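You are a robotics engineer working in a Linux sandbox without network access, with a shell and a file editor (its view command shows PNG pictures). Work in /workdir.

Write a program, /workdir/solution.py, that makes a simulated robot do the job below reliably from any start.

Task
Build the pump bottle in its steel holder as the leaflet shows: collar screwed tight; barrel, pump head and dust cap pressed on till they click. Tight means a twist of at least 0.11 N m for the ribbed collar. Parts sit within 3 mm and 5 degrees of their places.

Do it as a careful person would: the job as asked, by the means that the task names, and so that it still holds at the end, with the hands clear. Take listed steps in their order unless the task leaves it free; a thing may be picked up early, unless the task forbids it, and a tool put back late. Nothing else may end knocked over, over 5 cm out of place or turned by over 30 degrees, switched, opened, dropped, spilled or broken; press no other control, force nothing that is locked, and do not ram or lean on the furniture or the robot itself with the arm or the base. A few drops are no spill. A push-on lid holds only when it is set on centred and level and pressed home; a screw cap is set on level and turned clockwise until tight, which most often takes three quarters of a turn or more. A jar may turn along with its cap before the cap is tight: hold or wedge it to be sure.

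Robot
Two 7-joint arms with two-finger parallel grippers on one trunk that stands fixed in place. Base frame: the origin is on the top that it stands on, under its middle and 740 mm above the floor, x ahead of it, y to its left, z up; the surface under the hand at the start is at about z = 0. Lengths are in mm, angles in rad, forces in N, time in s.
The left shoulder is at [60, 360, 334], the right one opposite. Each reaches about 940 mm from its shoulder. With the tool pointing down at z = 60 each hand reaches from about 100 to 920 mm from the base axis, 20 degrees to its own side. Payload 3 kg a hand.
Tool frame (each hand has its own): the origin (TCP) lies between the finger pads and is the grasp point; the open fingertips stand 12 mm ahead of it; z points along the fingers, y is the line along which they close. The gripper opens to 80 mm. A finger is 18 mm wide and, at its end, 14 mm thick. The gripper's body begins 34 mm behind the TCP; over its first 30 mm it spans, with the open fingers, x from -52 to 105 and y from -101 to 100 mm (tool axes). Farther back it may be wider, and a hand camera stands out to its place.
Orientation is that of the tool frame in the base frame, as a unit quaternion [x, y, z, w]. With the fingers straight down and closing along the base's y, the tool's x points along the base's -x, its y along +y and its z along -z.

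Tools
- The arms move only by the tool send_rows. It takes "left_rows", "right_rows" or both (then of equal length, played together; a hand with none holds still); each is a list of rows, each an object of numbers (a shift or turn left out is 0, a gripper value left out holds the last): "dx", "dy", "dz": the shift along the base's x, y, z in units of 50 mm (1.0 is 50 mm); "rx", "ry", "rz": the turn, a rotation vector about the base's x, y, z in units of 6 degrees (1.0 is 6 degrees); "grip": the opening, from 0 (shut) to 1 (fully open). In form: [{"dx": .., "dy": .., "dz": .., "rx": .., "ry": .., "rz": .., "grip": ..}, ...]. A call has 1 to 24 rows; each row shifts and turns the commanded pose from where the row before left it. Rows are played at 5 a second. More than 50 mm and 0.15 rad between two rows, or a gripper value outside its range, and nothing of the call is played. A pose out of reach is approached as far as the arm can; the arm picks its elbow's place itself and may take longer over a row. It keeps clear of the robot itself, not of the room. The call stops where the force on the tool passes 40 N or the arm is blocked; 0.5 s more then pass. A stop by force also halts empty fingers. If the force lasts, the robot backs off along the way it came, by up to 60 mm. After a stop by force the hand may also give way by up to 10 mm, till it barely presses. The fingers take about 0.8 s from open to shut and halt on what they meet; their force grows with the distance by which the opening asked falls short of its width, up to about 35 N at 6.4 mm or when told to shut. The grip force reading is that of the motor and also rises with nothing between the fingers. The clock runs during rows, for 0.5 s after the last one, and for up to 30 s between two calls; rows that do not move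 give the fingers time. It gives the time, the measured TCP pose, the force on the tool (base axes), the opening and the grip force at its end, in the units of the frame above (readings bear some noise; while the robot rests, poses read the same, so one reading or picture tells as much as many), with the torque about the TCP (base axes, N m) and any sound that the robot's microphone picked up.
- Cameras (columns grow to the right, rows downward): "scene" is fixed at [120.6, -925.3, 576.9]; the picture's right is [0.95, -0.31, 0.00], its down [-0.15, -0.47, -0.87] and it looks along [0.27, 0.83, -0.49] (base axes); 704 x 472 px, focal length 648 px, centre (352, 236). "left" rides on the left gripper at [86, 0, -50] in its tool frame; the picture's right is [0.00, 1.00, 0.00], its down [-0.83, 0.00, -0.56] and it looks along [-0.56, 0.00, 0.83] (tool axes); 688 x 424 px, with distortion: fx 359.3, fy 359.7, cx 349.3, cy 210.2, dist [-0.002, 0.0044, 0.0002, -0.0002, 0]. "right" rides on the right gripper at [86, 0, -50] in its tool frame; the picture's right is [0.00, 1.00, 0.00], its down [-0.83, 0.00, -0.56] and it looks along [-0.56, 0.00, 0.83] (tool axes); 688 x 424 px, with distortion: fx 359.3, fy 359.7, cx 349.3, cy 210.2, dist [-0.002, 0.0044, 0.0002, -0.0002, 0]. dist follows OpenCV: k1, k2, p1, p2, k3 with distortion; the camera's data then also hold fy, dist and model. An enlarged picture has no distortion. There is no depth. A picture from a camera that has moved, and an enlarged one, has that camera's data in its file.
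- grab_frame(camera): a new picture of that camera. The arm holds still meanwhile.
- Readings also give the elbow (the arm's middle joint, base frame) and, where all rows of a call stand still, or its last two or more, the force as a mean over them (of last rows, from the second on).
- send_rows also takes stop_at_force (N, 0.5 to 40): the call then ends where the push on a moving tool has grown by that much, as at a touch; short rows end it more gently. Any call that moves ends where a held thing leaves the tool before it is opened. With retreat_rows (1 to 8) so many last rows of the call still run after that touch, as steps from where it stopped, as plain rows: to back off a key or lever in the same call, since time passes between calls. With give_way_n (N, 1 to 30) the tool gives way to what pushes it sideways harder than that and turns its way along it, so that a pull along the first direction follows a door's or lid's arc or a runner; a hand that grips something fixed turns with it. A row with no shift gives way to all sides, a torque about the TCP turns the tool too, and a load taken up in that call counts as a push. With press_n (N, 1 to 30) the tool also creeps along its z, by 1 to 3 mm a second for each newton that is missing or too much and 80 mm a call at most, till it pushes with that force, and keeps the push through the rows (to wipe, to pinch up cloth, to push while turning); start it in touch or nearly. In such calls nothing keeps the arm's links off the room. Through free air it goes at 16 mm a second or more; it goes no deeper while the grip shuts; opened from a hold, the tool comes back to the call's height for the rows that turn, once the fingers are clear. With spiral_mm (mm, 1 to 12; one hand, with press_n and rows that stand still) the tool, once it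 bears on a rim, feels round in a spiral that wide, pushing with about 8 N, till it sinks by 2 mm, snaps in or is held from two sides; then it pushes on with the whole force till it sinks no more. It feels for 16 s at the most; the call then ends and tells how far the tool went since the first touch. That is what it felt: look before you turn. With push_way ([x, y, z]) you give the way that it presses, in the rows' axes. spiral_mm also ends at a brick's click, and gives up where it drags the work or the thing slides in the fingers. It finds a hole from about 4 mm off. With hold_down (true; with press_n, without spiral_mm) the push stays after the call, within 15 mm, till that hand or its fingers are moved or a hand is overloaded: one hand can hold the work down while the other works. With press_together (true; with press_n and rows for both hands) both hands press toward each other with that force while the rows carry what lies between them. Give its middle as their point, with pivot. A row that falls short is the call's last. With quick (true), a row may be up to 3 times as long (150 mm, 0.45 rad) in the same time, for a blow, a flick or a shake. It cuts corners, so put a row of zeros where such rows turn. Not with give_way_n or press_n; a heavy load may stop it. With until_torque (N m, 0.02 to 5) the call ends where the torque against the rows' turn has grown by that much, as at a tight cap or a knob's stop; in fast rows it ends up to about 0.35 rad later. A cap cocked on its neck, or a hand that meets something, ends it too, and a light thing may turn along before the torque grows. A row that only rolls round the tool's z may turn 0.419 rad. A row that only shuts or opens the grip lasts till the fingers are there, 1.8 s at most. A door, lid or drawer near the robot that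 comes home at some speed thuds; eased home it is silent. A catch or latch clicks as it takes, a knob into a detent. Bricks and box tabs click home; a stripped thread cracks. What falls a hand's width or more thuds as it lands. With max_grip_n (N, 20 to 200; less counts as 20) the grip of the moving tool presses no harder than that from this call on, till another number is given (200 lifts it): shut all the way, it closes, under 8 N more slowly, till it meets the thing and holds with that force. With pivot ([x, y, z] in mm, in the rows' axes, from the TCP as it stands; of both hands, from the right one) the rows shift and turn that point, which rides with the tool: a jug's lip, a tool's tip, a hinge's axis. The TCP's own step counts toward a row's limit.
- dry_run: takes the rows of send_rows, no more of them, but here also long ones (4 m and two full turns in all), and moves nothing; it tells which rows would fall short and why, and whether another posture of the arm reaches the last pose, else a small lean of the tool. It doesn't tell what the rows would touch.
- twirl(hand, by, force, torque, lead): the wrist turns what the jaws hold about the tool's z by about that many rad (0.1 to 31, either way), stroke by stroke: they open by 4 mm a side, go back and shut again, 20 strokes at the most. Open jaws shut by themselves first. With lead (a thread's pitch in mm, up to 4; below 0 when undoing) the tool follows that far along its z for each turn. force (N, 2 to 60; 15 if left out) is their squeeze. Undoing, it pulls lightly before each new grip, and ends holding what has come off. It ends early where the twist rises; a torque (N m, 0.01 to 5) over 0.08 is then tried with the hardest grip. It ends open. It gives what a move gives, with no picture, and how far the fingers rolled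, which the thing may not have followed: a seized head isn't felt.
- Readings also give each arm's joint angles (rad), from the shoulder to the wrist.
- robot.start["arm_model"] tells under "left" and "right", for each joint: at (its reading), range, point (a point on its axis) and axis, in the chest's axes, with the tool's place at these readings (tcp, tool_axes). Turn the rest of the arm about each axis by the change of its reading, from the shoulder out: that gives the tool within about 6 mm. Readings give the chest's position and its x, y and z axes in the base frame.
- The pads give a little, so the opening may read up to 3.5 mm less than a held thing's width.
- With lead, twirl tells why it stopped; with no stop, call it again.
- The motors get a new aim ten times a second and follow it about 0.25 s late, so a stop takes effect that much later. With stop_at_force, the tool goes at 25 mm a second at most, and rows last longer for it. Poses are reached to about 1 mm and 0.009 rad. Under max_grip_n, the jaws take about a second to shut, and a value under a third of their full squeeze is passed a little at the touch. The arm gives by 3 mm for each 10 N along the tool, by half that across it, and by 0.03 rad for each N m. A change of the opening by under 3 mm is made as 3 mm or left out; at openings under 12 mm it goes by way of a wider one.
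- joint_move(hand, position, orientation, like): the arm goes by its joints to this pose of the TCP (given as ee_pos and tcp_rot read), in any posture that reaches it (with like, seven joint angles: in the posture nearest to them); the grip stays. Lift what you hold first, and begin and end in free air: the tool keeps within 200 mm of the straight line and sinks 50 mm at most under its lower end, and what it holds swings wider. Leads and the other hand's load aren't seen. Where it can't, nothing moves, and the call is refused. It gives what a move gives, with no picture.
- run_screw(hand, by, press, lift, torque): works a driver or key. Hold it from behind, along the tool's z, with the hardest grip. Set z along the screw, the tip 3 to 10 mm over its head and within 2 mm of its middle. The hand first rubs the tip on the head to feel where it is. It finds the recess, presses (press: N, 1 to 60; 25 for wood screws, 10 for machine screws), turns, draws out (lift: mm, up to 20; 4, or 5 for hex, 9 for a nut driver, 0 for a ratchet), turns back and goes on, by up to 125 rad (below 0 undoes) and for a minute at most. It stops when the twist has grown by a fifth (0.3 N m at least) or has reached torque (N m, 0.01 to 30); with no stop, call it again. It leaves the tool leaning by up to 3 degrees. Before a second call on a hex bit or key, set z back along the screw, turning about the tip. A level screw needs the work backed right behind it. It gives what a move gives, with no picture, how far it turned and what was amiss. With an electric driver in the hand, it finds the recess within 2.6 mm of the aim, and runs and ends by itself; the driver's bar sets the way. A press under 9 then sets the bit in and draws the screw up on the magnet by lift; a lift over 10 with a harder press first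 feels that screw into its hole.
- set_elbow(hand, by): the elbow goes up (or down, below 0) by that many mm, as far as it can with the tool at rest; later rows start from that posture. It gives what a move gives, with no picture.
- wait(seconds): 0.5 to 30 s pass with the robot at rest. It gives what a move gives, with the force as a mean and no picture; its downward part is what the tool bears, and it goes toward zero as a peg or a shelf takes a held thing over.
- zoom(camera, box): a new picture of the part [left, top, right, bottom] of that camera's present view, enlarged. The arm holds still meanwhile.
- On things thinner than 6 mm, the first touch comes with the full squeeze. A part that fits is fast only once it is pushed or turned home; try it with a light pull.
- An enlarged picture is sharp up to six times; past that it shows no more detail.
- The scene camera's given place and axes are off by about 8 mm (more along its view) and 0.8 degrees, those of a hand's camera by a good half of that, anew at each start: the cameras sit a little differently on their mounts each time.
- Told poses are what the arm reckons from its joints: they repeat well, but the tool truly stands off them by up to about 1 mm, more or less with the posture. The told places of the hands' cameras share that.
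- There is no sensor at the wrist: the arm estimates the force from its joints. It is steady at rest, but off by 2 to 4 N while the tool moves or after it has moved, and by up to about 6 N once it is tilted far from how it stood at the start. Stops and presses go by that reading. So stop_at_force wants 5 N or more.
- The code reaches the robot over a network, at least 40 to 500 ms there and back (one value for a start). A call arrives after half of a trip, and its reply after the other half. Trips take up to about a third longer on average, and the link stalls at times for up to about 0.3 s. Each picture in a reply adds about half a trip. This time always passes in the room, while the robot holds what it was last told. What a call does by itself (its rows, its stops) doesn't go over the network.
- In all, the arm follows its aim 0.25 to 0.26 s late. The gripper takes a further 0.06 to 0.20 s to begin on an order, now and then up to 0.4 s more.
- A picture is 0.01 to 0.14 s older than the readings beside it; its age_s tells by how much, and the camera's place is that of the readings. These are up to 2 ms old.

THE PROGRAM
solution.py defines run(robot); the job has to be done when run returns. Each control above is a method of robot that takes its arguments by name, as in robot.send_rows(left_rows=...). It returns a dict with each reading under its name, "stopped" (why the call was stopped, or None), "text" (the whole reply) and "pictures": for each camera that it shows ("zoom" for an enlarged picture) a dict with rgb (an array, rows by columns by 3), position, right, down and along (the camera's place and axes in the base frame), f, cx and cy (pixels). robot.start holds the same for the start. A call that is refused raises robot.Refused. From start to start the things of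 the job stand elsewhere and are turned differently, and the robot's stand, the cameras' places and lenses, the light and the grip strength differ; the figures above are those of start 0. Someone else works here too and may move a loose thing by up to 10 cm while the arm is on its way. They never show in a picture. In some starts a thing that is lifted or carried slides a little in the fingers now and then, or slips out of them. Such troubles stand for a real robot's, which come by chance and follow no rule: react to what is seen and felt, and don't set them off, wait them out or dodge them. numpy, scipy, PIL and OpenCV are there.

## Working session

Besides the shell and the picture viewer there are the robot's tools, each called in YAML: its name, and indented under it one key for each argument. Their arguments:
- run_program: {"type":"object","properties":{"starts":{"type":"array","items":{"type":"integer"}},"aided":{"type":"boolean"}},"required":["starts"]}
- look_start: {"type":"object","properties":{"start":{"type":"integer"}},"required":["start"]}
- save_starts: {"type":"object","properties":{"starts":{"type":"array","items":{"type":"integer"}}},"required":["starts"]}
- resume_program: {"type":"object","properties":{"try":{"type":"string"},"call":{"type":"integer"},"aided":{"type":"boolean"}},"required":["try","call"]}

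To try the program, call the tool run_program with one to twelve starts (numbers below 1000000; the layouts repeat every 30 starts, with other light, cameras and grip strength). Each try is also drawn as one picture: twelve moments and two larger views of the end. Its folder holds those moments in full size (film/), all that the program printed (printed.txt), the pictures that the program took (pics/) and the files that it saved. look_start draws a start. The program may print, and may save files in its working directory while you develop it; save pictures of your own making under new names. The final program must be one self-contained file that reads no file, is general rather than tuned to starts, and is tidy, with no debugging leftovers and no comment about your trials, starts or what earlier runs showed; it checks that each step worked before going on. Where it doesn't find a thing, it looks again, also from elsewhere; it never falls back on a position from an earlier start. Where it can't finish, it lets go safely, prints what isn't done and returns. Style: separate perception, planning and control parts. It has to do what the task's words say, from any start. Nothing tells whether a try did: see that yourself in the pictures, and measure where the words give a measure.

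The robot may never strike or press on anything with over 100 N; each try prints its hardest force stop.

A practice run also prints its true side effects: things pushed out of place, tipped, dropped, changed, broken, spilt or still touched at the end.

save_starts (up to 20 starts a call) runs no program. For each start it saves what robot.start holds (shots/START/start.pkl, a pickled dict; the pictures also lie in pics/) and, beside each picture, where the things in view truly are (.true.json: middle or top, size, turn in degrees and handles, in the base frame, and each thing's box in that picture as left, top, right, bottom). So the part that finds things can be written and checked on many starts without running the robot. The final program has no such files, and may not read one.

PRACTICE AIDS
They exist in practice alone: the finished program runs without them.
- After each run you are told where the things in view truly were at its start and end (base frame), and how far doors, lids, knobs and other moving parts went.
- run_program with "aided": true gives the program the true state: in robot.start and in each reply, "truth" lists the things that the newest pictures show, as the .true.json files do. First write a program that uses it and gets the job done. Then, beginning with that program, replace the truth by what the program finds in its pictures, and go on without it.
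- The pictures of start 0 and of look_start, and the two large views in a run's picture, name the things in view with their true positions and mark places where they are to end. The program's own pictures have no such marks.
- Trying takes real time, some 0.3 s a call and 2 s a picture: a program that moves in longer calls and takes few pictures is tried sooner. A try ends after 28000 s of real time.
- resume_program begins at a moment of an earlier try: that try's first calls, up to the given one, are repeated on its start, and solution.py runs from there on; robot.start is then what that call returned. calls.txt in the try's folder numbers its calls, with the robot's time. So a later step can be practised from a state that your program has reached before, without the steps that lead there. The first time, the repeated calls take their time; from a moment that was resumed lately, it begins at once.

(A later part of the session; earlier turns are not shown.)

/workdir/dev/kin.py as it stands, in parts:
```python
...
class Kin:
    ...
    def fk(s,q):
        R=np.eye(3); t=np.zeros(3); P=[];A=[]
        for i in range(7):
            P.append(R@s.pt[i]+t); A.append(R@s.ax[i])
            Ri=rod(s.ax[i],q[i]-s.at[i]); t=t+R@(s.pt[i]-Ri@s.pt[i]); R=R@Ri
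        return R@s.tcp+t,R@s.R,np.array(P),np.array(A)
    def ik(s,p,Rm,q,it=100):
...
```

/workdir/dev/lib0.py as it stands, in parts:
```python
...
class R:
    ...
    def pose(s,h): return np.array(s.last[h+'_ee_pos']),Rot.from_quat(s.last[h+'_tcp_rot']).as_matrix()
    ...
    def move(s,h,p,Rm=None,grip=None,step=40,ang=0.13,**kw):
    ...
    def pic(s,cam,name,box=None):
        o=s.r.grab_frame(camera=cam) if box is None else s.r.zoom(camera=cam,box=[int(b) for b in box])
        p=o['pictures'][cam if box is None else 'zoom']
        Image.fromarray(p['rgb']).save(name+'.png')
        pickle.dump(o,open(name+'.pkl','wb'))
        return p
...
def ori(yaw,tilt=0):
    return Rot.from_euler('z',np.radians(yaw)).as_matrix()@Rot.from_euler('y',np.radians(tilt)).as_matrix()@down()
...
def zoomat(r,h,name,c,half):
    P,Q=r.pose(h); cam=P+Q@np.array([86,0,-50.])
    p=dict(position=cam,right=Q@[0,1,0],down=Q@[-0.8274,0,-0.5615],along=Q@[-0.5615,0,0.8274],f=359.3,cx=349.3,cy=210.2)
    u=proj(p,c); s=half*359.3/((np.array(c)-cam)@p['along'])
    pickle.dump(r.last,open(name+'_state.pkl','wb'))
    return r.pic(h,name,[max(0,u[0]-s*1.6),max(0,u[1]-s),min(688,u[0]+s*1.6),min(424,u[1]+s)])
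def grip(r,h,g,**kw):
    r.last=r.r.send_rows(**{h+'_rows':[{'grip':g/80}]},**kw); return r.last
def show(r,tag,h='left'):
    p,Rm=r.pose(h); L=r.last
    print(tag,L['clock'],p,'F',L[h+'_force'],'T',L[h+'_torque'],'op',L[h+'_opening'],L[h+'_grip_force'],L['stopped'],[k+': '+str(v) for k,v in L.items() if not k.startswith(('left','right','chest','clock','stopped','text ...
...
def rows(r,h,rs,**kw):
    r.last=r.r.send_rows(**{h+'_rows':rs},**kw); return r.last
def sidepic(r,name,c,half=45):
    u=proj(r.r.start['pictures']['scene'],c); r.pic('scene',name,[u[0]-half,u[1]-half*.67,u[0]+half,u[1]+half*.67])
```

```bash
cd /workdir; cat runs/016_start22/printed.txt | sed "s/\['stops so far.*//" | cut -c1-260
```

```text
watch 130.0 [ 394.1 -373.2  257.7] F [0.6, 0.9, 0.5] T [0.01, 0.03, 0.07] op 79.9 0.1 None 
    start rel 166.0 [('holder', 18.0, -90.0, 0, [9.0, 27.0]), ('foot', 33.0, 114.0, 0, [19.0, 48.0]), ('barrel', 82.0, -44.0, 0, [37.0, 127.0]), ('collar', 131.0, 122.0, 0, [119.0, 143.0])]
press 132.1 [ 248.  -122.4  134. ] F [-0.1, 2.9, 27.8] T [-0.24, 0.0, 0.06] op 38.8 30.6 None 
turn0 133.8 [ 247.7 -122.9  133.7] F [-1.5, 2.7, 27.5] T [0.07, -0.09, 0.12] op 38.8 30.4 None 
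     rel 138.0 [('holder', 18.0, -90.0, 0, [9.0, 27.0]), ('foot', 33.0, 114.0, 1, [18.0, 48.0]), ('barrel', 81.0, -45.0, 1, [36.0, 127.0]), ('collar', 131.0, 93.0, 1, [118.0, 143.0])]
turn1 135.9 [ 247.7 -122.1  133.3] F [-0.8, 1.6, 25.1] T [-0.32, -0.1, 0.14] op 38.8 30.6 None 
     rel 108.0 [('holder', 18.0, -90.0, 0, [9.0, 27.0]), ('foot', 33.0, 113.0, 0, [18.0, 48.0]), ('barrel', 81.0, -45.0, 1, [36.0, 127.0]), ('collar', 131.0, 63.0, 1, [118.0, 143.0])]
turn2 137.9 [ 247.7 -122.1  132.9] F [-2.0, 1.2, 26.9] T [-0.05, 0.0, -0.08] op 38.8 30.7 None 
     rel 79.0 [('holder', 18.0, -90.0, 0, [9.0, 27.0]), ('foot', 33.0, 113.0, 0, [18.0, 48.0]), ('barrel', 81.0, -46.0, 1, [36.0, 127.0]), ('collar', 130.0, 33.0, 1, [118.0, 143.0])]
turn3 139.8 [ 247.7 -122.4  132.5] F [-1.8, 3.1, 27.6] T [0.16, 0.17, 0.11] op 38.8 30.4 None 
     rel 49.0 [('holder', 18.0, -90.0, 0, [9.0, 27.0]), ('foot', 33.0, 112.0, 0, [18.0, 48.0]), ('barrel', 81.0, -46.0, 1, [36.0, 127.0]), ('collar', 130.0, 3.0, 1, [118.0, 142.0])]
turn4 141.7 [ 247.5 -122.5  132.2] F [-1.7, 2.2, 26.7] T [-0.09, 0.05, 0.0] op 38.8 31.0 None 
     rel 19.0 [('holder', 18.0, -90.0, 0, [9.0, 27.0]), ('foot', 33.0, 112.0, 0, [18.0, 48.0]), ('barrel', 81.0, -46.0, 1, [36.0, 127.0]), ('collar', 130.0, -27.0, 1, [118.0, 142.0])]
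turn5 143.6 [ 247.4 -122.4  131.8] F [1.1, 1.2, 28.2] T [0.05, 0.26, 0.1] op 38.8 31.2 None 
     rel 350.0 [('holder', 18.0, -90.0, 0, [9.0, 27.0]), ('foot', 33.0, 112.0, 0, [18.0, 48.0]), ('barrel', 81.0, -47.0, 0, [36.0, 127.0]), ('collar', 129.0, -57.0, 0, [117.0, 142.0])]
turn6 145.6 [ 246.9 -122.5  131.6] F [-2.2, -0.3, 28.2] T [-0.03, -0.02, 0.03] op 38.8 31.6 None 
     rel 320.0 [('holder', 18.0, -90.0, 0, [9.0, 27.0]), ('foot', 33.0, 111.0, 0, [18.0, 48.0]), ('barrel', 81.0, -47.0, 1, [36.0, 127.0]), ('collar', 129.0, -87.0, 1, [117.0, 142.0])]
    open rel 320.0 [('holder', 18.0, -90.0, 0, [9.0, 27.0]), ('foot', 34.0, 112.0, 0, [19.0, 48.0]), ('barrel', 82.0, -47.0, 0, [37.0, 127.0]), ('collar', 130.0, -87.0, 0, [118.0, 142.0])]
back 151.1 [ 246.5 -120.   120.9] F [-1.2, -0.5, 0.5] T [-0.14, -0.03, 0.09] op 59.8 0.2 None 
[0.81, 0.284, 0.374, 2.344, -0.201, 0.543, 1.805]
press 154.7 [ 248.9 -122.7  119.4] F [-2.7, 5.7, 25.9] T [-0.16, -0.02, -0.05] op 40.1 30.7 None 
turn0 156.4 [ 247.8 -122.3  118.3] F [-3.9, 2.5, 27.1] T [0.01, 0.13, 0.1] op 39.8 30.4 None 
     rel 300.0 [('holder', 18.0, -90.0, 0, [9.0, 27.0]), ('foot', 33.0, 98.0, 0, [18.0, 48.0]), ('barrel', 81.0, -61.0, 1, [36.0, 127.0]), ('collar', 129.0, -121.0, 0, [117.0, 141.0])]
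turn1 158.3 [ 247.9 -122.9  118.4] F [-3.9, 4.8, 27.9] T [0.01, 0.17, 0.3] op 39.8 30.3 None 
     rel 296.0 [('holder', 18.0, -90.0, 0, [9.0, 27.0]), ('foot', 33.0, 71.0, 1, [18.0, 48.0]), ('barrel', 81.0, -87.0, 1, [36.0, 127.0]), ('collar', 129.0, -151.0, 1, [117.0, 142.0])]
turn2 160.3 [ 247.6 -122.7  118.4] F [-5.2, 3.7, 28.2] T [0.12, 0.09, 0.2] op 39.8 30.6 None 
     rel 294.0 [('holder', 18.0, -90.0, 0, [9.0, 27.0]), ('foot', 33.0, 42.0, 1, [18.0, 48.0]), ('barrel', 81.0, -116.0, 1, [36.0, 127.0]), ('collar', 129.0, 178.0, 1, [117.0, 142.0])]
turn3 162.2 [ 247.7 -122.2  118.1] F [-1.7, 0.7, 26.9] T [0.15, 0.24, 0.11] op 39.8 30.5 None 
     rel 291.0 [('holder', 18.0, -90.0, 0, [9.0, 27.0]), ('foot', 33.0, 16.0, 1, [18.0, 48.0]), ('barrel', 81.0, -142.0, 1, [36.0, 127.0]), ('collar', 129.0, 149.0, 1, [117.0, 141.0])]
turn4 164.1 [ 247.3 -122.6  118.1] F [-1.3, 2.7, 28.3] T [0.01, 0.28, 0.09] op 39.8 31.0 None 
     rel 289.0 [('holder', 18.0, -90.0, 0, [9.0, 27.0]), ('foot', 33.0, -12.0, 1, [18.0, 48.0]), ('barrel', 81.0, -171.0, 1, [36.0, 127.0]), ('collar', 129.0, 118.0, 1, [117.0, 142.0])]
turn5 166.0 [ 247.5 -122.4  118. ] F [-1.8, 3.0, 26.8] T [0.11, 0.14, 0.03] op 39.8 30.3 None 
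     rel 285.0 [('holder', 18.0, -90.0, 0, [9.0, 27.0]), ('foot', 33.0, -39.0, 1, [18.0, 48.0]), ('barrel', 81.0, 163.0, 1, [36.0, 127.0]), ('collar', 129.0, 88.0, 1, [117.0, 141.0])]
turn6 168.0 [ 247.2 -122.2  118. ] F [-3.4, 2.2, 29.0] T [0.12, 0.19, 0.17] op 39.4 29.2 None 
     rel 273.0 [('holder', 18.0, -90.0, 0, [9.0, 27.0]), ('foot', 33.0, -60.0, 0, [18.0, 48.0]), ('barrel', 81.0, 141.0, 0, [36.0, 126.0]), ('collar', 129.0, 54.0, 0, [117.0, 141.0])]
turn7 169.9 [ 246.8 -122.3  118.2] F [-3.4, 4.2, 29.4] T [0.18, 0.23, 0.25] op 39.4 28.8 None 
     rel 271.0 [('holder', 18.0, -90.0, 0, [9.0, 27.0]), ('foot', 33.0, -88.0, 0, [18.0, 48.0]), ('barrel', 81.0, 113.0, 0, [36.0, 127.0]), ('collar', 129.0, 24.0, 1, [117.0, 141.0])]
turn8 171.8 [ 247.  -122.1  118.1] F [-2.0, 2.9, 27.8] T [0.18, 0.0, 0.17] op 39.4 29.0 None 
     rel 270.0 [('holder', 18.0, -90.0, 0, [9.0, 27.0]), ('foot', 33.0, -117.0, 0, [18.0, 48.0]), ('barrel', 81.0, 84.0, 0, [36.0, 127.0]), ('collar', 129.0, -6.0, 1, [117.0, 141.0])]
    open rel 270.0 [('holder', 18.0, -90.0, 0, [9.0, 27.0]), ('foot', 34.0, -117.0, 0, [19.0, 48.0]), ('barrel', 82.0, 84.0, 0, [37.0, 127.0]), ('collar', 130.0, -6.0, 0, [118.0, 142.0])]
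back 177.6 [ 248.6 -122.3  118.2] F [-1.2, 0.7, 24.0] T [-0.15, -0.18, 0.08] op 60.5 0.0 None 
[0.906, 0.286, 0.278, 2.342, -0.155, 0.522, 1.951]
press 180.7 [ 248.8 -122.6  118.4] F [-4.0, 2.1, 28.9] T [0.04, -0.17, 0.16] op 39.4 30.7 None 
turn0 182.4 [ 248.9 -122.8  118.4] F [-0.7, 1.0, 27.4] T [-0.11, 0.0, 0.3] op 39.1 30.7 None 
     rel 270.0 [('holder', 18.0, -90.0, 0, [9.0, 27.0]), ('foot', 33.0, -139.0, 0, [18.0, 48.0]), ('barrel', 81.0, 63.0, 0, [36.0, 127.0]), ('collar', 129.0, -27.0, 0, [117.0, 141.0])]
turn1 184.3 [ 248.8 -123.1  118.3] F [0.1, 2.9, 27.4] T [-0.1, 0.19, 0.22] op 39.1 30.9 None 
     rel 269.0 [('holder', 18.0, -90.0, 0, [9.0, 27.0]), ('foot', 33.0, -168.0, 0, [18.0, 48.0]), ('barrel', 81.0, 34.0, 0, [36.0, 126.0]), ('collar', 129.0, -57.0, 0, [117.0, 141.0])]
turn2 186.3 [ 248.6 -123.2  118.3] F [-3.0, 0.9, 28.7] T [0.18, -0.03, 0.17] op 39.1 30.7 None 
     rel 269.0 [('holder', 18.0, -90.0, 0, [9.0, 27.0]), ('foot', 33.0, 163.0, 0, [18.0, 48.0]), ('barrel', 81.0, 4.0, 0, [36.0, 126.0]), ('collar', 129.0, -87.0, 0, [117.0, 141.0])]
turn3 188.2 [ 248.2 -123.1  118. ] F [-2.1, 0.2, 28.5] T [0.08, 0.25, 0.02] op 39.1 31.4 None 
     rel 269.0 [('holder', 18.0, -90.0, 0, [9.0, 27.0]), ('foot', 33.0, 133.0, 0, [18.0, 48.0]), ('barrel', 81.0, -26.0, 0, [36.0, 126.0]), ('collar', 129.0, -117.0, 0, [117.0, 141.0])]
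turn4 190.1 [ 247.7 -122.6  118. ] F [-2.8, -0.5, 25.8] T [0.03, 0.38, -0.05] op 39.1 31.2 None 
     rel 269.0 [('holder', 18.0, -90.0, 0, [9.0, 27.0]), ('foot', 33.0, 103.0, 0, [18.0, 48.0]), ('barrel', 81.0, -56.0, 0, [36.0, 127.0]), ('collar', 129.0, -147.0, 1, [117.0, 141.0])]
turn5 192.0 [ 247.2 -122.3  118.1] F [-4.0, 1.7, 29.1] T [0.26, 0.02, 0.0] op 39.1 31.8 None 
     rel 269.0 [('holder', 18.0, -90.0, 0, [9.0, 27.0]), ('foot', 33.0, 73.0, 0, [18.0, 48.0]), ('barrel', 81.0, -86.0, 0, [36.0, 126.0]), ('collar', 129.0, -177.0, 0, [117.0, 141.0])]
turn6 193.9 [ 247.3 -122.   118.1] F [-2.6, 2.5, 28.5] T [-0.09, 0.33, -0.09] op 39.1 30.7 None 
     rel 269.0 [('holder', 18.0, -91.0, 0, [9.0, 27.0]), ('foot', 33.0, 43.0, 0, [18.0, 48.0]), ('barrel', 81.0, -116.0, 0, [36.0, 126.0]), ('collar', 129.0, 153.0, 0, [117.0, 141.0])]
turn7 195.9 [ 247.1 -121.9  118.2] F [-2.0, 1.6, 29.3] T [0.33, 0.06, 0.2] op 39.1 30.5 None 
     rel 269.0 [('holder', 18.0, -91.0, 0, [9.0, 27.0]), ('foot', 33.0, 13.0, 0, [18.0, 48.0]), ('barrel', 81.0, -146.0, 0, [36.0, 126.0]), ('collar', 129.0, 123.0, 0, [117.0, 141.0])]
turn8 197.8 [ 247.3 -121.5  118.1] F [-1.3, 4.3, 28.1] T [0.19, -0.12, 0.03] op 39.1 30.7 None 
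     rel 269.0 [('holder', 18.0, -91.0, 0, [9.0, 27.0]), ('foot', 33.0, -17.0, 0, [18.0, 48.0]), ('barrel', 81.0, -176.0, 0, [36.0, 126.0]), ('collar', 129.0, 93.0, 0, [117.0, 141.0])]
    open rel 269.0 [('holder', 18.0, -91.0, 0, [9.0, 27.0]), ('foot', 34.0, -17.0, 0, [19.0, 48.0]), ('barrel', 82.0, -176.0, 0, [37.0, 127.0]), ('collar', 130.0, 93.0, 0, [117.0, 142.0])]
back 203.9 [ 248.4 -123.4  118.2] F [-2.2, 1.1, 23.2] T [-0.12, -0.21, -0.01] op 60.2 0.1 None 
[1.08, 0.278, 0.112, 2.342, -0.058, 0.515, 2.065]
```

```bash
cd /workdir; cat dev/lib0.py > solution.py; cat >> solution.py <<'EOF'
def st(r,tag):
    o=r.r.grab_frame(camera='right')
    T={t['name'].split()[-1]:t for t in o['truth']}
    print('   ',tag,'rel',(T['collar']['yaw']-T['barrel']['yaw'])%360,[(n,T[n]['centre'][2],T[n]['yaw'],T[n]['tilt'],T[n]['foot_top_z']) for n in('holder','barrel','collar') if n in T])
def run(robot):
    r=R(robot) if 'left_ee_pos' in robot.start else None
    r.last=robot.wait(seconds=0.5)
    st(r,'start')
    for s in range(3):
        rows(r,'left',[{}]*6,press_n=28); show(r,'press')
        for k in range(12):
            if r.last['left_joint angles'][6]<-2.3: break
            rows(r,'left',[{'rz':-2.5}]*2+[{}]*3,press_n=28); show(r,'turn%d'%k); st(r,'')
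            if r.last['stopped']: break
        rows(r,'left',[{'dz':3/50}]*3+[{}]*2); show(r,'relief')
        grip(r,'left',60); show(r,'open'); st(r,'open')
        rows(r,'left',[{'rz':3.9}]*12); show(r,'back'); print(r.last['left_joint angles'])
        p=r.pose('left')[0]; r.move('left',[247,-120.3,134]); show(r,'back')
        if s==2: break
        grip(r,'left',0)
    zoomat(r,'right','end',[247,-120,110],45)
EOF
head -100 runs/016_start22/calls.txt | sed -n 86,96p
```

```text
86 124.5 s send_rows
87 124.7 s zoom
88 127.2 s send_rows
89 128.5 s send_rows
90 130.0 s send_rows
91 130.2 s grab_frame
92 132.1 s send_rows
93 133.8 s send_rows
94 134.0 s grab_frame
95 135.9 s send_rows
96 136.1 s grab_frame
```

resume_program:
  try: "016_start22"
  call: 90
  aided: true

```text
start 22: the program ran to its end; ended at 212 s after 73 calls; force stops 0; side effects: none; picture: runs/017_start22/film.png
truly, at the start (base frame, mm): steel bottle holder middle [247.0, -120.0, 18.0], turned -90.0 degrees; bottle foot middle [227.0, 64.0, 24.0], turned 114.0 degrees; piston middle [162.0, -91.0, 16.0], turned 65.0 degrees; pump middle [279.0, -45.0, 32.0], turned -55.0 degrees; frosted barrel middle [337.0, 30.0, 54.0], turned -90.0 degrees; ribbed collar middle [214.0, -208.0, 21.0], turned 121.0 degrees; pump head middle [337.0, -33.0, 22.0], turned 131.0 degrees; dust cap middle [270.0, -318.0, 27.0], turned -117.0 degrees; pump bottle leaflet middle [529.0, -120.0, 133.0], turned -90.0 degrees; pump kit board middle [287.0, -120.0, 12.0], turned -90.0 degrees
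truly, at the end (base frame, mm): steel bottle holder middle [248.0, -122.0, 18.0], turned -90.0 degrees; bottle foot middle [248.0, -121.0, 34.0], turned -94.0 degrees; piston middle [248.0, -121.0, 50.0], turned -166.0 degrees; pump middle [248.0, -121.0, 130.0], turned 49.0 degrees; frosted barrel middle [248.0, -121.0, 82.0], turned 107.0 degrees; ribbed collar middle [248.0, -121.0, 127.0], turned 93.0 degrees; pump head middle [337.0, -33.0, 22.0], turned 131.0 degrees; dust cap middle [270.0, -318.0, 27.0], turned -117.0 degrees; pump kit board middle [287.0, -120.0, 12.0], turned -90.0 degrees; pump bottle leaflet middle [544.0, -103.0, 133.0], turned -87.0 degrees
73.0, 1, [36.0, 127.0]), ('collar', 127.0, -87.0, 1, [114.0, 139.0])]
turn3 193.7 [ 247.4 -123.5  131.8] F [-2.2, -0.2, 26.4] T [0.0, 0.4, 0.0] op 38.8 30.7 None ['stops so far: 1, the hardest at 57 N']
     rel 346.0 [('holder', 18.0, -90.0, 0, [9.0, 27.0]), ('barrel', 81.0, -103.0, 1, [36.0, 127.0]), ('collar', 127.0, -117.0, 1, [114.0, 139.0])]
turn4 195.7 [ 248.  -123.1  129.6] F [-3.4, -0.1, 24.9] T [0.03, -0.04, 0.17] op 38.8 30.5 None ['stops so far: 1, the hardest at 57 N']
     rel 346.0 [('holder', 18.0, -90.0, 0, [9.0, 27.0]), ('barrel', 81.0, -133.0, 0, [36.0, 127.0]), ('collar', 127.0, -147.0, 0, [114.0, 139.0])]
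turn5 197.6 [ 247.6 -122.9  129.5] F [-3.0, 3.7, 28.7] T [-0.03, -0.08, 0.01] op 38.8 30.7 None ['stops so far: 1, the hardest at 57 N']
     rel 346.0 [('holder', 18.0, -90.0, 0, [9.0, 27.0]), ('barrel', 81.0, -163.0, 0, [36.0, 127.0]), ('collar', 126.0, -177.0, 0, [114.0, 139.0])]
turn6 199.5 [ 247.1 -122.4  129.4] F [-1.4, 4.3, 28.3] T [-0.24, 0.14, -0.01] op 38.8 30.8 None ['stops so far: 1, the hardest at 57 N']
     rel 346.0 [('holder', 18.0, -90.0, 0, [9.0, 27.0]), ('barrel', 81.0, 167.0, 0, [36.0, 127.0]), ('collar', 126.0, 153.0, 0, [114.0, 139.0])]
turn7 201.5 [ 247.5 -122.6  129.4] F [-2.4, 3.8, 27.9] T [0.14, -0.27, 0.06] op 38.8 31.1 None ['stops so far: 1, the hardest at 57 N']
     rel 346.0 [('holder', 18.0, -90.0, 0, [9.0, 27.0]), ('barrel', 81.0, 137.0, 0, [36.0, 126.0]), ('collar', 126.0, 123.0, 0, [114.0, 139.0])]
turn8 203.4 [ 247.6 -122.3  129.3] F [-1.2, 2.6, 29.4] T [0.05, -0.09, 0.12] op 38.8 30.6 None ['stops so far: 1, the hardest at 57 N']
     rel 346.0 [('holder', 18.0, -90.0, 0, [9.0, 27.0]), ('barrel', 81.0, 107.0, 0, [36.0, 126.0]), ('collar', 126.0, 93.0, 0, [114.0, 139.0])]
relief 205.3 [ 247.6 -121.2  129.5] F [0.7, -2.5, 7.6] T [-0.03, 0.27, -0.09] op 38.8 30.8 None ['stops so far: 1, the hardest at 57 N']
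open 207.5 [ 247.7 -121.   129.6] F [0.7, -1.4, 0.2] T [0.12, 0.33, -0.08] op 59.8 0.1 None ['stops so far: 1, the hardest at 57 N']
    open rel 346.0 [('holder', 18.0, -90.0, 0, [9.0, 27.0]), ('barrel', 82.0, 107.0, 0, [37.0, 127.0]), ('collar', 127.0, 93.0, 0, [115.0, 139.0])]
back 211.3 [ 246.8 -119.7  127.6] F [-0.8, 1.2, -0.9] T [-0.17, -0.17, 0.07] op 59.8 0.1 None ['stops so far: 1, the hardest at 57 N']
[1.061, 0.25, 0.133, 2.351, -0.056, 0.543, 2.066]
back 212.2 [ 247.5 -120.7  134.2] F [-0.5, 1.5, -0.3] T [-0.35, -0.01, -0.09] op 59.8 0.1 None ['stops so far: 1, the hardest at 57 N']
```

```bash
cd /workdir; cat runs/017_start22/printed.txt | sed "s/\['stops so far.*//" | cut -c1-200
```

```text
    start rel 166.0 [('holder', 18.0, -90.0, 0, [9.0, 27.0]), ('barrel', 82.0, -44.0, 0, [37.0, 127.0]), ('collar', 131.0, 122.0, 0, [119.0, 143.0])]
press 133.3 [ 248.1 -122.5  134.1] F [-2.1, 2.5, 27.9] T [-0.07, -0.12, 0.25] op 38.8 30.7 None 
turn0 135.0 [ 247.9 -123.   133.7] F [-1.0, 1.9, 28.6] T [0.07, 0.0, -0.01] op 38.8 30.5 None 
     rel 137.0 [('holder', 18.0, -90.0, 0, [9.0, 27.0]), ('barrel', 81.0, -44.0, 1, [36.0, 127.0]), ('collar', 131.0, 93.0, 1, [118.0, 143.0])]
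turn1 136.9 [ 247.6 -122.8  133.5] F [-1.5, 0.5, 27.9] T [0.06, -0.03, 0.1] op 38.8 30.8 None 
     rel 108.0 [('holder', 18.0, -90.0, 0, [9.0, 27.0]), ('barrel', 81.0, -45.0, 1, [36.0, 127.0]), ('collar', 131.0, 63.0, 1, [118.0, 143.0])]
turn2 138.8 [ 248.  -122.5  133. ] F [-1.9, 3.8, 30.0] T [-0.12, -0.04, 0.05] op 38.8 31.3 None 
     rel 78.0 [('holder', 18.0, -90.0, 0, [9.0, 27.0]), ('barrel', 81.0, -45.0, 1, [36.0, 127.0]), ('collar', 130.0, 33.0, 1, [118.0, 143.0])]
turn3 140.8 [ 247.5 -122.2  132.6] F [-0.5, 3.1, 29.8] T [0.16, 0.14, 0.01] op 38.8 31.4 None 
     rel 49.0 [('holder', 18.0, -90.0, 0, [9.0, 27.0]), ('barrel', 81.0, -46.0, 1, [36.0, 127.0]), ('collar', 130.0, 3.0, 0, [118.0, 142.0])]
turn4 142.7 [ 247.5 -122.3  132.2] F [-0.5, 0.4, 28.1] T [0.03, -0.03, -0.01] op 38.8 30.8 None 
     rel 19.0 [('holder', 18.0, -90.0, 0, [9.0, 27.0]), ('barrel', 81.0, -46.0, 1, [36.0, 127.0]), ('collar', 130.0, -27.0, 1, [117.0, 142.0])]
turn5 144.6 [ 246.9 -122.5  132. ] F [-1.3, 1.2, 28.9] T [-0.09, 0.1, 0.15] op 38.8 30.7 None 
     rel 349.0 [('holder', 18.0, -90.0, 0, [9.0, 27.0]), ('barrel', 81.0, -46.0, 1, [36.0, 127.0]), ('collar', 130.0, -57.0, 1, [117.0, 142.0])]
turn6 146.6 [ 246.9 -122.4  131.7] F [-1.3, 0.6, 26.4] T [0.05, 0.08, 0.16] op 38.8 30.3 None 
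     rel 320.0 [('holder', 18.0, -90.0, 0, [9.0, 27.0]), ('barrel', 81.0, -47.0, 1, [36.0, 127.0]), ('collar', 129.0, -87.0, 1, [117.0, 142.0])]
relief 148.5 [ 246.5 -120.7  132.1] F [1.6, -2.0, 5.7] T [-0.12, 0.32, 0.3] op 38.8 30.4 None 
open 150.5 [ 246.4 -120.5  132.4] F [0.7, -0.1, -1.7] T [0.01, 0.13, 0.25] op 59.8 0.0 None 
    open rel 319.0 [('holder', 18.0, -90.0, 0, [9.0, 27.0]), ('barrel', 82.0, -46.0, 0, [37.0, 127.0]), ('collar', 130.0, -87.0, 0, [118.0, 142.0])]
back 153.8 [ 247.3 -119.8  130. ] F [-1.8, 2.0, -0.1] T [-0.3, -0.14, -0.01] op 59.8 0.2 None 
[0.771, 0.265, 0.41, 2.346, -0.195, 0.56, 1.796]
back 154.7 [ 246.5 -120.1  134.6] F [-1.1, 0.5, -0.8] T [-0.34, -0.08, -0.05] op 59.8 0.1 None 
press 158.4 [ 248.1 -123.2  131.8] F [-2.3, 3.0, 26.5] T [-0.24, 0.0, 0.24] op 39.4 31.5 None 
turn0 160.1 [ 248.2 -123.3  131.3] F [-1.9, 2.3, 28.1] T [0.08, -0.02, 0.21] op 39.4 31.0 None 
     rel 289.0 [('holder', 18.0, -90.0, 0, [9.0, 27.0]), ('barrel', 81.0, -46.0, 1, [36.0, 127.0]), ('collar', 129.0, -117.0, 1, [116.0, 142.0])]
turn1 162.0 [ 248.1 -122.8  128.5] F [-1.8, 4.1, 26.5] T [0.11, -0.12, 0.12] op 40.1 31.3 None 
     rel 261.0 [('holder', 18.0, -90.0, 0, [9.0, 27.0]), ('barrel', 81.0, -47.0, 1, [36.0, 127.0]), ('collar', 129.0, -146.0, 1, [116.0, 141.0])]
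turn2 163.9 [ 247.7 -123.   128.1] F [-1.5, 3.2, 27.5] T [-0.17, 0.08, -0.07] op 40.1 30.8 None 
     rel 231.0 [('holder', 18.0, -90.0, 0, [9.0, 27.0]), ('barrel', 81.0, -47.0, 1, [36.0, 127.0]), ('collar', 129.0, -176.0, 1, [116.0, 141.0])]
turn3 165.8 [ 246.9 -123.4  127.9] F [-1.2, 2.8, 28.5] T [-0.18, 0.29, 0.06] op 40.1 30.6 None 
     rel 201.0 [('holder', 18.0, -90.0, 0, [9.0, 27.0]), ('barrel', 81.0, -47.0, 1, [36.0, 127.0]), ('collar', 128.0, 154.0, 1, [116.0, 141.0])]
turn4 167.8 [ 247.2 -123.   127.5] F [-2.1, 0.0, 28.4] T [-0.15, 0.25, 0.27] op 40.1 30.5 None 
     rel 172.0 [('holder', 18.0, -90.0, 0, [9.0, 27.0]), ('barrel', 81.0, -48.0, 1, [36.0, 127.0]), ('collar', 128.0, 124.0, 1, [116.0, 141.0])]
turn5 169.7 [ 247.5 -122.6  127.1] F [-0.6, 2.9, 26.8] T [0.03, 0.01, 0.16] op 40.1 30.4 None 
     rel 142.0 [('holder', 18.0, -90.0, 0, [9.0, 27.0]), ('barrel', 81.0, -48.0, 1, [36.0, 127.0]), ('collar', 128.0, 94.0, 1, [115.0, 140.0])]
turn6 171.6 [ 247.6 -122.5  126.5] F [-0.8, 1.9, 27.5] T [0.17, 0.15, 0.04] op 40.1 30.9 None 
     rel 114.0 [('holder', 18.0, -90.0, 0, [9.0, 27.0]), ('barrel', 81.0, -50.0, 1, [36.0, 127.0]), ('collar', 128.0, 64.0, 1, [115.0, 140.0])]
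turn7 173.6 [ 247.4 -122.6  125.4] F [-0.8, 2.5, 28.3] T [0.09, 0.02, 0.13] op 40.1 30.7 None 
     rel 84.0 [('holder', 18.0, -90.0, 0, [9.0, 27.0]), ('barrel', 81.0, -51.0, 0, [36.0, 127.0]), ('collar', 127.0, 33.0, 0, [115.0, 139.0])]
turn8 175.5 [ 246.9 -122.7  125. ] F [0.1, 1.4, 27.0] T [0.42, -0.16, 0.06] op 40.1 31.0 None 
     rel 55.0 [('holder', 18.0, -90.0, 0, [9.0, 27.0]), ('barrel', 81.0, -52.0, 0, [36.0, 127.0]), ('collar', 127.0, 3.0, 0, [115.0, 139.0])]
relief 177.4 [ 247.3 -121.6  125.4] F [0.0, -1.1, 8.2] T [-0.22, -0.11, 0.01] op 40.1 30.8 None 
open 178.9 [ 247.3 -121.6  125.5] F [-0.7, 0.5, 1.9] T [-0.08, -0.06, 0.03] op 59.8 0.0 None 
    open rel 55.0 [('holder', 18.0, -90.0, 0, [9.0, 27.0]), ('barrel', 82.0, -52.0, 0, [37.0, 127.0]), ('collar', 128.0, 3.0, 0, [116.0, 140.0])]
back 182.2 [ 246.9 -120.2  123.1] F [-0.6, 0.5, -0.3] T [-0.06, -0.11, 0.26] op 59.8 0.0 None 
[0.853, 0.276, 0.332, 2.344, -0.168, 0.545, 1.962]
back 183.1 [ 246.7 -120.2  134. ] F [-1.5, -0.1, -0.3] T [0.02, -0.06, -0.04] op 59.8 0.1 None 
press 186.3 [ 247.9 -122.7  133.2] F [-3.4, 3.3, 28.3] T [0.28, -0.06, 0.01] op 38.8 30.7 None 
turn0 187.9 [ 248.6 -123.2  132.2] F [-1.5, 4.0, 26.4] T [-0.24, -0.03, 0.16] op 38.8 31.4 None 
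     rel 25.0 [('holder', 18.0, -90.0, 0, [9.0, 27.0]), ('barrel', 81.0, -52.0, 1, [36.0, 127.0]), ('collar', 127.0, -27.0, 1, [115.0, 139.0])]
turn1 189.9 [ 248.5 -123.7  131.8] F [-2.1, 2.1, 28.5] T [-0.2, 0.03, 0.03] op 38.8 31.2 None 
     rel 357.0 [('holder', 18.0, -90.0, 0, [9.0, 27.0]), ('barrel', 81.0, -54.0, 1, [36.0, 127.0]), ('collar', 127.0, -57.0, 1, [114.0, 139.0])]
turn2 191.8 [ 247.7 -123.3  131.8] F [-3.3, 0.8, 27.3] T [-0.09, -0.08, 0.02] op 38.8 31.8 None 
     rel 346.0 [('holder', 18.0, -90.0, 0, [9.0, 27.0]), ('barrel', 81.0, -73.0, 1, [36.0, 127.0]), ('collar', 127.0, -87.0, 1, [114.0, 139.0])]
turn3 193.7 [ 247.4 -123.5  131.8] F [-2.2, -0.2, 26.4] T [0.0, 0.4, 0.0] op 38.8 30.7 None 
     rel 346.0 [('holder', 18.0, -90.0, 0, [9.0, 27.0]), ('barrel', 81.0, -103.0, 1, [36.0, 127.0]), ('collar', 127.0, -117.0, 1, [114.0, 139.0])]
turn4 195.7 [ 248.  -123.1  129.6] F [-3.4, -0.1, 24.9] T [0.03, -0.04, 0.17] op 38.8 30.5 None 
     rel 346.0 [('holder', 18.0, -90.0, 0, [9.0, 27.0]), ('barrel', 81.0, -133.0, 0, [36.0, 127.0]), ('collar', 127.0, -147.0, 0, [114.0, 139.0])]
turn5 197.6 [ 247.6 -122.9  129.5] F [-3.0, 3.7, 28.7] T [-0.03, -0.08, 0.01] op 38.8 30.7 None 
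     rel 346.0 [('holder', 18.0, -90.0, 0, [9.0, 27.0]), ('barrel', 81.0, -163.0, 0, [36.0, 127.0]), ('collar', 126.0, -177.0, 0, [114.0, 139.0])]
turn6 199.5 [ 247.1 -122.4  129.4] F [-1.4, 4.3, 28.3] T [-0.24, 0.14, -0.01] op 38.8 30.8 None 
     rel 346.0 [('holder', 18.0, -90.0, 0, [9.0, 27.0]), ('barrel', 81.0, 167.0, 0, [36.0, 127.0]), ('collar', 126.0, 153.0, 0, [114.0, 139.0])]
turn7 201.5 [ 247.5 -122.6  129.4] F [-2.4, 3.8, 27.9] T [0.14, -0.27, 0.06] op 38.8 31.1 None 
     rel 346.0 [('holder', 18.0, -90.0, 0, [9.0, 27.0]), ('barrel', 81.0, 137.0, 0, [36.0, 126.0]), ('collar', 126.0, 123.0, 0, [114.0, 139.0])]
turn8 203.4 [ 247.6 -122.3  129.3] F [-1.2, 2.6, 29.4] T [0.05, -0.09, 0.12] op 38.8 30.6 None 
     rel 346.0 [('holder', 18.0, -90.0, 0, [9.0, 27.0]), ('barrel', 81.0, 107.0, 0, [36.0, 126.0]), ('collar', 126.0, 93.0, 0, [114.0, 139.0])]
relief 205.3 [ 247.6 -121.2  129.5] F [0.7, -2.5, 7.6] T [-0.03, 0.27, -0.09] op 38.8 30.8 None 
open 207.5 [ 247.7 -121.   129.6] F [0.7, -1.4, 0.2] T [0.12, 0.33, -0.08] op 59.8 0.1 None 
    open rel 346.0 [('holder', 18.0, -90.0, 0, [9.0, 27.0]), ('barrel', 82.0, 107.0, 0, [37.0, 127.0]), ('collar', 127.0, 93.0, 0, [115.0, 139.0])]
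back 211.3 [ 246.8 -119.7  127.6] F [-0.8, 1.2, -0.9] T [-0.17, -0.17, 0.07] op 59.8 0.1 None 
[1.061, 0.25, 0.133, 2.351, -0.056, 0.543, 2.066]
back 212.2 [ 247.5 -120.7  134.2] F [-0.5, 1.5, -0.3] T [-0.35, -0.01, -0.09] op 59.8 0.1 None 
```

```bash
cd /workdir; tail -n 8 runs/017_start22/calls.txt; cat > /tmp/t1.py <<'EOF'
import sys; sys.path.insert(0,'/workdir/dev')
from kin import *; from lib0 import ori
S=pickle.load(open('/workdir/shots/22/start.pkl','rb'))
K=Kin(S['arm_model']['right'],np.array([0,0,334.]))
print(K.rng)
rs=np.random.RandomState(0)
for yaw in (-20,-45,-70,-90,-120):
    Rm=ori(yaw,88); u=Rm[:,2]
    p=np.array([247,-120,68.])-6*u
    sols=[]
    for i in range(40):
        q,ok=K.ik(p,Rm,K.rng[:,0]+rs.rand(7)*(K.rng[:,1]-K.rng[:,0]))
        if ok:
            x,R,P,A=K.fk(q); m=np.min(np.minimum(q-K.rng[:,0],K.rng[:,1]-q))
            sols.append((m,q,P[3],P[5]))
    sols.sort(key=lambda s:-s[0])
    print(yaw,len(sols))
    for s in sols[:4]: print('   ',round(s[0],2),s[1].round(2),s[2].round(),s[3].round())
EOF
python3 /tmp/t1.py
```

```text
156 203.4 s send_rows
157 203.6 s grab_frame
158 205.3 s send_rows
159 207.5 s send_rows
160 207.6 s grab_frame
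161 211.3 s send_rows
162 212.2 s send_rows
163 212.3 s zoom
[[-2.86  2.86]
 [-1.73  1.73]
 [-2.86  2.86]
 [ 0.1   3.04]
 [-2.86  2.86]
 [-0.58  3.12]
 [-3.65  2.08]]
-20 10
    0.78 [ 0.73  0.73 -0.31  2.26  0.86  1.81  0.  ] [ 276. -199.  518.] [ 444. -192.  163.]
    0.76 [ 0.4   0.69 -0.    2.28  0.75  1.67  0.12] [ 303. -258.  526.] [ 441. -201.  163.]
    0.75 [0.27 0.69 0.11 2.29 0.7  1.62 0.16] [ 312. -281.  526.] [ 439. -205.  162.]
    0.74 [0.13 0.7  0.24 2.3  0.65 1.57 0.22] [ 320. -306.  523.] [ 438. -209.  161.]
-45 12
    0.6 [ 1.31  1.04 -0.9   2.44  1.42  2.27 -0.19] [199. -88. 449.] [ 407. -257.  162.]
    0.57 [-1.9  -0.97  2.29  2.44  1.38  2.19 -0.17] [ 213. -104.  468.] [ 406. -258.  162.]
    0.53 [0.04 0.63 0.19 2.5  0.98 1.45 0.08] [ 310. -334.  543.] [ 390. -273.  163.]
    0.52 [-1.97 -0.91  2.35  2.45  1.35  2.12 -0.16] [ 224. -119.  482.] [ 405. -259.  162.]
-70 14
    0.35 [ 1.02  0.78 -0.69  2.69  1.63  2.02 -0.15] [ 245. -159.  513.] [ 331. -313.  162.]
    0.35 [ 1.05  0.8  -0.71  2.69  1.64  2.04 -0.15] [ 242. -154.  510.] [ 331. -313.  162.]
    0.35 [ 0.59  0.62 -0.35  2.69  1.5   1.73 -0.15] [ 281. -247.  546.] [ 331. -313.  162.]
    0.35 [ 0.54  0.61 -0.31  2.69  1.49  1.7  -0.15] [ 284. -256.  548.] [ 331. -313.  162.]
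-90 18
    0.18 [ 0.6   0.63 -0.35  2.85  1.83  1.82 -0.24] [ 281. -242.  543.] [ 268. -330.  161.]
    0.18 [ 0.7   0.65 -0.42  2.86  1.86  1.88 -0.23] [ 274. -223.  539.] [ 267. -330.  161.]
    0.17 [-2.3  -0.7   2.62  2.86  1.9   1.96 -0.2 ] [ 262. -195.  530.] [ 265. -330.  162.]
    0.13 [-1.82 -0.95  2.38  2.9   2.2   2.33 -0.02] [187. -91. 469.] [ 248. -330.  163.]
-120 21
    0.1 [-0.08 -1.39  2.72  2.94 -1.84  1.06  1.17] [-261. -302.  316.] [  71. -263.  110.]
    0.07 [ 2.64  1.2  -0.41  2.97 -1.99  1.47  1.04] [-206. -176.  379.] [  76. -265.  120.]
    0.07 [-0.51 -1.19  2.74  2.97 -2.    1.48  1.04] [-204. -174.  380.] [  76. -265.  120.]
    0.07 [ 2.61  1.19 -0.4   2.97 -2.    1.49  1.03] [-201. -169.  382.] [  76. -265.  121.]/workdir/dev/kin.py:28: RuntimeWarning: divide by zero encountered in scalar divide
  dq*=min(1,0.3/np.abs(dq).max())
```

```bash
cd /workdir; cat dev/lib0.py > solution.py; cat >> solution.py <<'EOF'
def st(r,tag):
    o=r.r.grab_frame(camera='right')
    T={t['name'].split()[-1]:t for t in o['truth']}
    if 'collar' not in T or 'barrel' not in T:
        T.update({t['name'].split()[-1]:t for t in r.r.grab_frame(camera='scene')['truth']})
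    print('   ',tag,'rel',(T['collar']['yaw']-T['barrel']['yaw'])%360,[(n,T[n]['centre'],T[n]['yaw'],T[n]['tilt']) for n in('barrel','collar') if n in T])
def run(robot):
    r=R(robot)
    A=np.array([247.7,-121.3,0])
    r.move('left',A+[0,0,200]); r.move('left',A+[-20,120,300],ori(-45))
    Rm=ori(-45,88); u=Rm[:,2]; p=A+[0,0,69]-5*u
    r.last=robot.joint_move(hand='right',position=(p-60*u+[0,0,150]).tolist(),orientation=Rot.from_matrix(Rm).as_quat().tolist(),like=[0.04,0.63,0.19,2.5,0.98,1.45,0.08]); show(r,'jm','right'); print(r.last['right_joint angles'])
    r.move('right',p-60*u,Rm,grip=0.8,stop_at_force=12); show(r,'pre','right')
    r.move('right',p,Rm,stop_at_force=8); show(r,'at','right'); st(r,'')
    grip(r,'right',0); show(r,'held','right'); st(r,'')
    r.move('left',A+[0,0,260],ori(-45)); r.move('left',A+[0,0,170],stop_at_force=8); show(r,'above'); r.move('left',A+[0,0,134],stop_at_force=8); show(r,'at')
    r.pic('scene','both'); sidepic(r,'bothz',A+[30,-30,130],110)
    grip(r,'left',0); show(r,'grip')
    r.last=robot.wait(seconds=1); show(r,'   H','right'); st(r,'')
    for k in range(14):
        rows(r,'left',[{'rz':-1.5/6}]+[{}]*3); r.last=robot.wait(seconds=0.5)
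        print(k,'S',r.last['left_torque'],r.last['left_force'],'H',r.last['right_torque'],r.last['right_force'],r.last.get('heard'), round(np.degrees(np.arctan2(r.pose('left')[1][1,0],r.pose('left')[1][0,0])),1)); st(r,'')
EOF
```

```text
(no output)
```

resume_program:
  try: "017_start22"
  call: 162
  aided: true

```text
start 22: the program crashed; ended at 242 s after 12 calls; force stops 0; side effects: pump barrel is still touched; picture: runs/018_start22/film.png
truly, at the start (base frame, mm): steel bottle holder middle [247.0, -120.0, 18.0], turned -90.0 degrees; bottle foot middle [227.0, 64.0, 24.0], turned 114.0 degrees; piston middle [162.0, -91.0, 16.0], turned 65.0 degrees; pump middle [279.0, -45.0, 32.0], turned -55.0 degrees; frosted barrel middle [337.0, 30.0, 54.0], turned -90.0 degrees; ribbed collar middle [214.0, -208.0, 21.0], turned 121.0 degrees; pump head middle [337.0, -33.0, 22.0], turned 131.0 degrees; dust cap middle [270.0, -318.0, 27.0], turned -117.0 degrees; pump bottle leaflet middle [529.0, -120.0, 133.0], turned -90.0 degrees; pump kit board middle [287.0, -120.0, 12.0], turned -90.0 degrees
truly, at the end (base frame, mm): steel bottle holder middle [248.0, -122.0, 18.0], turned -90.0 degrees; bottle foot middle [248.0, -121.0, 34.0], turned -94.0 degrees; piston middle [248.0, -121.0, 50.0], turned -166.0 degrees; pump middle [248.0, -121.0, 130.0], turned 49.0 degrees; frosted barrel middle [248.0, -121.0, 82.0], turned 107.0 degrees; ribbed collar middle [248.0, -121.0, 127.0], turned 93.0 degrees; pump head middle [337.0, -33.0, 22.0], turned 131.0 degrees; dust cap middle [270.0, -318.0, 27.0], turned -117.0 degrees; pump kit board middle [287.0, -120.0, 12.0], turned -90.0 degrees; pump bottle leaflet middle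 [544.0, -102.0, 133.0], turned -87.0 degrees
jm 221.2 [ 293.5 -167.   221.1] F [4.6, -3.4, 1.0] T [0.12, -0.15, 0.24] op 79.9 0.1 None ['stops so far: 1, the hardest at 57 N']
[-0.393, 0.18, 0.471, 2.581, 0.862, 1.738, 0.356]
STOP stopped in row 4 (right hand): the arm was blocked (hand on something outside); the commanded pose is now the measured one
pre 227.9 [ 293.3 -167.8   76.3] F [5.0, 0.7, 2.4] T [-0.12, -0.18, 0.47] op 63.9 0.0 stopped in row 4 (right hand): the arm was blocked (hand on something outside); the commanded pose is now the measured one ['the right wrist leant on something, up to 19 N: ', 'stops so far: 2, the hardest at 57 N']
at 231.0 [ 251.  -124.7   68.8] F [5.3, -1.7, 3.1] T [-0.11, -0.31, 0.26] op 63.9 0.1 None ['the right wrist leant on something, up to 5 N: ', 'stops so far: 2, the hardest at 57 N']
     rel 346.0 [('barrel', [248.0, -121.0, 82.0], 107.0, 0), ('collar', [248.0, -121.0, 127.0], 93.0, 0)]
held 233.1 [ 251.1 -124.9   69. ] F [5.0, -1.5, 3.6] T [-0.15, -0.33, 0.24] op 38.8 30.9 None ['stops so far: 2, the hardest at 57 N']
     rel 346.0 [('barrel', [248.0, -121.0, 82.0], 107.0, 0), ('collar', [248.0, -121.0, 127.0], 93.0, 0)]
above 239.2 [ 247.9 -121.4  170.1] F [-1.8, -0.4, 2.1] T [-0.06, -0.15, 0.24] op 59.8 0.0 None ['stops so far: 2, the hardest at 57 N']
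at 241.3 [ 248.  -121.2  133.6] F [-1.7, 0.6, 1.0] T [-0.01, -0.2, 0.01] op 59.8 0.0 None ['stops so far: 2, the hardest at 57 N']
Traceback (most recent call last):
  File "solution.py", line 79, in run
    r.pic('scene','both'); sidepic(r,'bothz',A+[30,-30,130],110)
                           ~~~~~~~^^^^^^^^^^^^^^^^^^^^^^^^^^^^^^
  File "solution.py", line 62, in sidepic
    u=proj(r.r.start['pictures']['scene'],c); r.pic('scene',name,[u[0]-half,u[1]-half*.67,u[0]+half,u[1]+half*.67])
           ~~~~~~~~~~~~~~~~~~~~~^^^^^^^^^
KeyError: 'scene'
```

```bash
cd /workdir; cat runs/018_start22/printed.txt | sed "s/\['stops so far.*//" | cut -c1-200
```

```text
jm 221.2 [ 293.5 -167.   221.1] F [4.6, -3.4, 1.0] T [0.12, -0.15, 0.24] op 79.9 0.1 None 
[-0.393, 0.18, 0.471, 2.581, 0.862, 1.738, 0.356]
STOP stopped in row 4 (right hand): the arm was blocked (hand on something outside); the commanded pose is now the measured one
pre 227.9 [ 293.3 -167.8   76.3] F [5.0, 0.7, 2.4] T [-0.12, -0.18, 0.47] op 63.9 0.0 stopped in row 4 (right hand): the arm was blocked (hand on something outside); the commanded pose is now the meas
at 231.0 [ 251.  -124.7   68.8] F [5.3, -1.7, 3.1] T [-0.11, -0.31, 0.26] op 63.9 0.1 None ['the right wrist leant on something, up to 5 N: ', 'stops so far: 2, the hardest at 57 N']
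     rel 346.0 [('barrel', [248.0, -121.0, 82.0], 107.0, 0), ('collar', [248.0, -121.0, 127.0], 93.0, 0)]
held 233.1 [ 251.1 -124.9   69. ] F [5.0, -1.5, 3.6] T [-0.15, -0.33, 0.24] op 38.8 30.9 None 
     rel 346.0 [('barrel', [248.0, -121.0, 82.0], 107.0, 0), ('collar', [248.0, -121.0, 127.0], 93.0, 0)]
above 239.2 [ 247.9 -121.4  170.1] F [-1.8, -0.4, 2.1] T [-0.06, -0.15, 0.24] op 59.8 0.0 None 
at 241.3 [ 248.  -121.2  133.6] F [-1.7, 0.6, 1.0] T [-0.01, -0.2, 0.01] op 59.8 0.0 None 
Traceback (most recent call last):
  File "solution.py", line 79, in run
    r.pic('scene','both'); sidepic(r,'bothz',A+[30,-30,130],110)
                           ~~~~~~~^^^^^^^^^^^^^^^^^^^^^^^^^^^^^^
  File "solution.py", line 62, in sidepic
    u=proj(r.r.start['pictures']['scene'],c); r.pic('scene',name,[u[0]-half,u[1]-half*.67,u[0]+half,u[1]+half*.67])
           ~~~~~~~~~~~~~~~~~~~~~^^^^^^^^^
KeyError: 'scene'
```

```bash
cd /workdir; ls runs/018_start22 runs/018_start22/film; tail -n 14 runs/018_start22/calls.txt
```

```text
runs/018_start22:
both.pkl
both.png
calls.txt
film
film.png
pics
printed.txt
solution.py

runs/018_start22/film:
00_125s.png
01_131s.png
02_147s.png
03_155s.png
04_164s.png
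05_174s.png
06_194s.png
07_205s.png
08_216s.png
09_228s.png
10_241s.png
11_242s.png
161 211.3 s send_rows
162 212.2 s send_rows
163 213.2 s send_rows
164 216.5 s send_rows
165 221.2 s joint_move
166 227.9 s send_rows
167 231.0 s send_rows
168 231.2 s grab_frame
169 233.1 s send_rows
170 233.2 s grab_frame
171 234.9 s send_rows
172 239.2 s send_rows
173 241.3 s send_rows
174 241.5 s grab_frame
```

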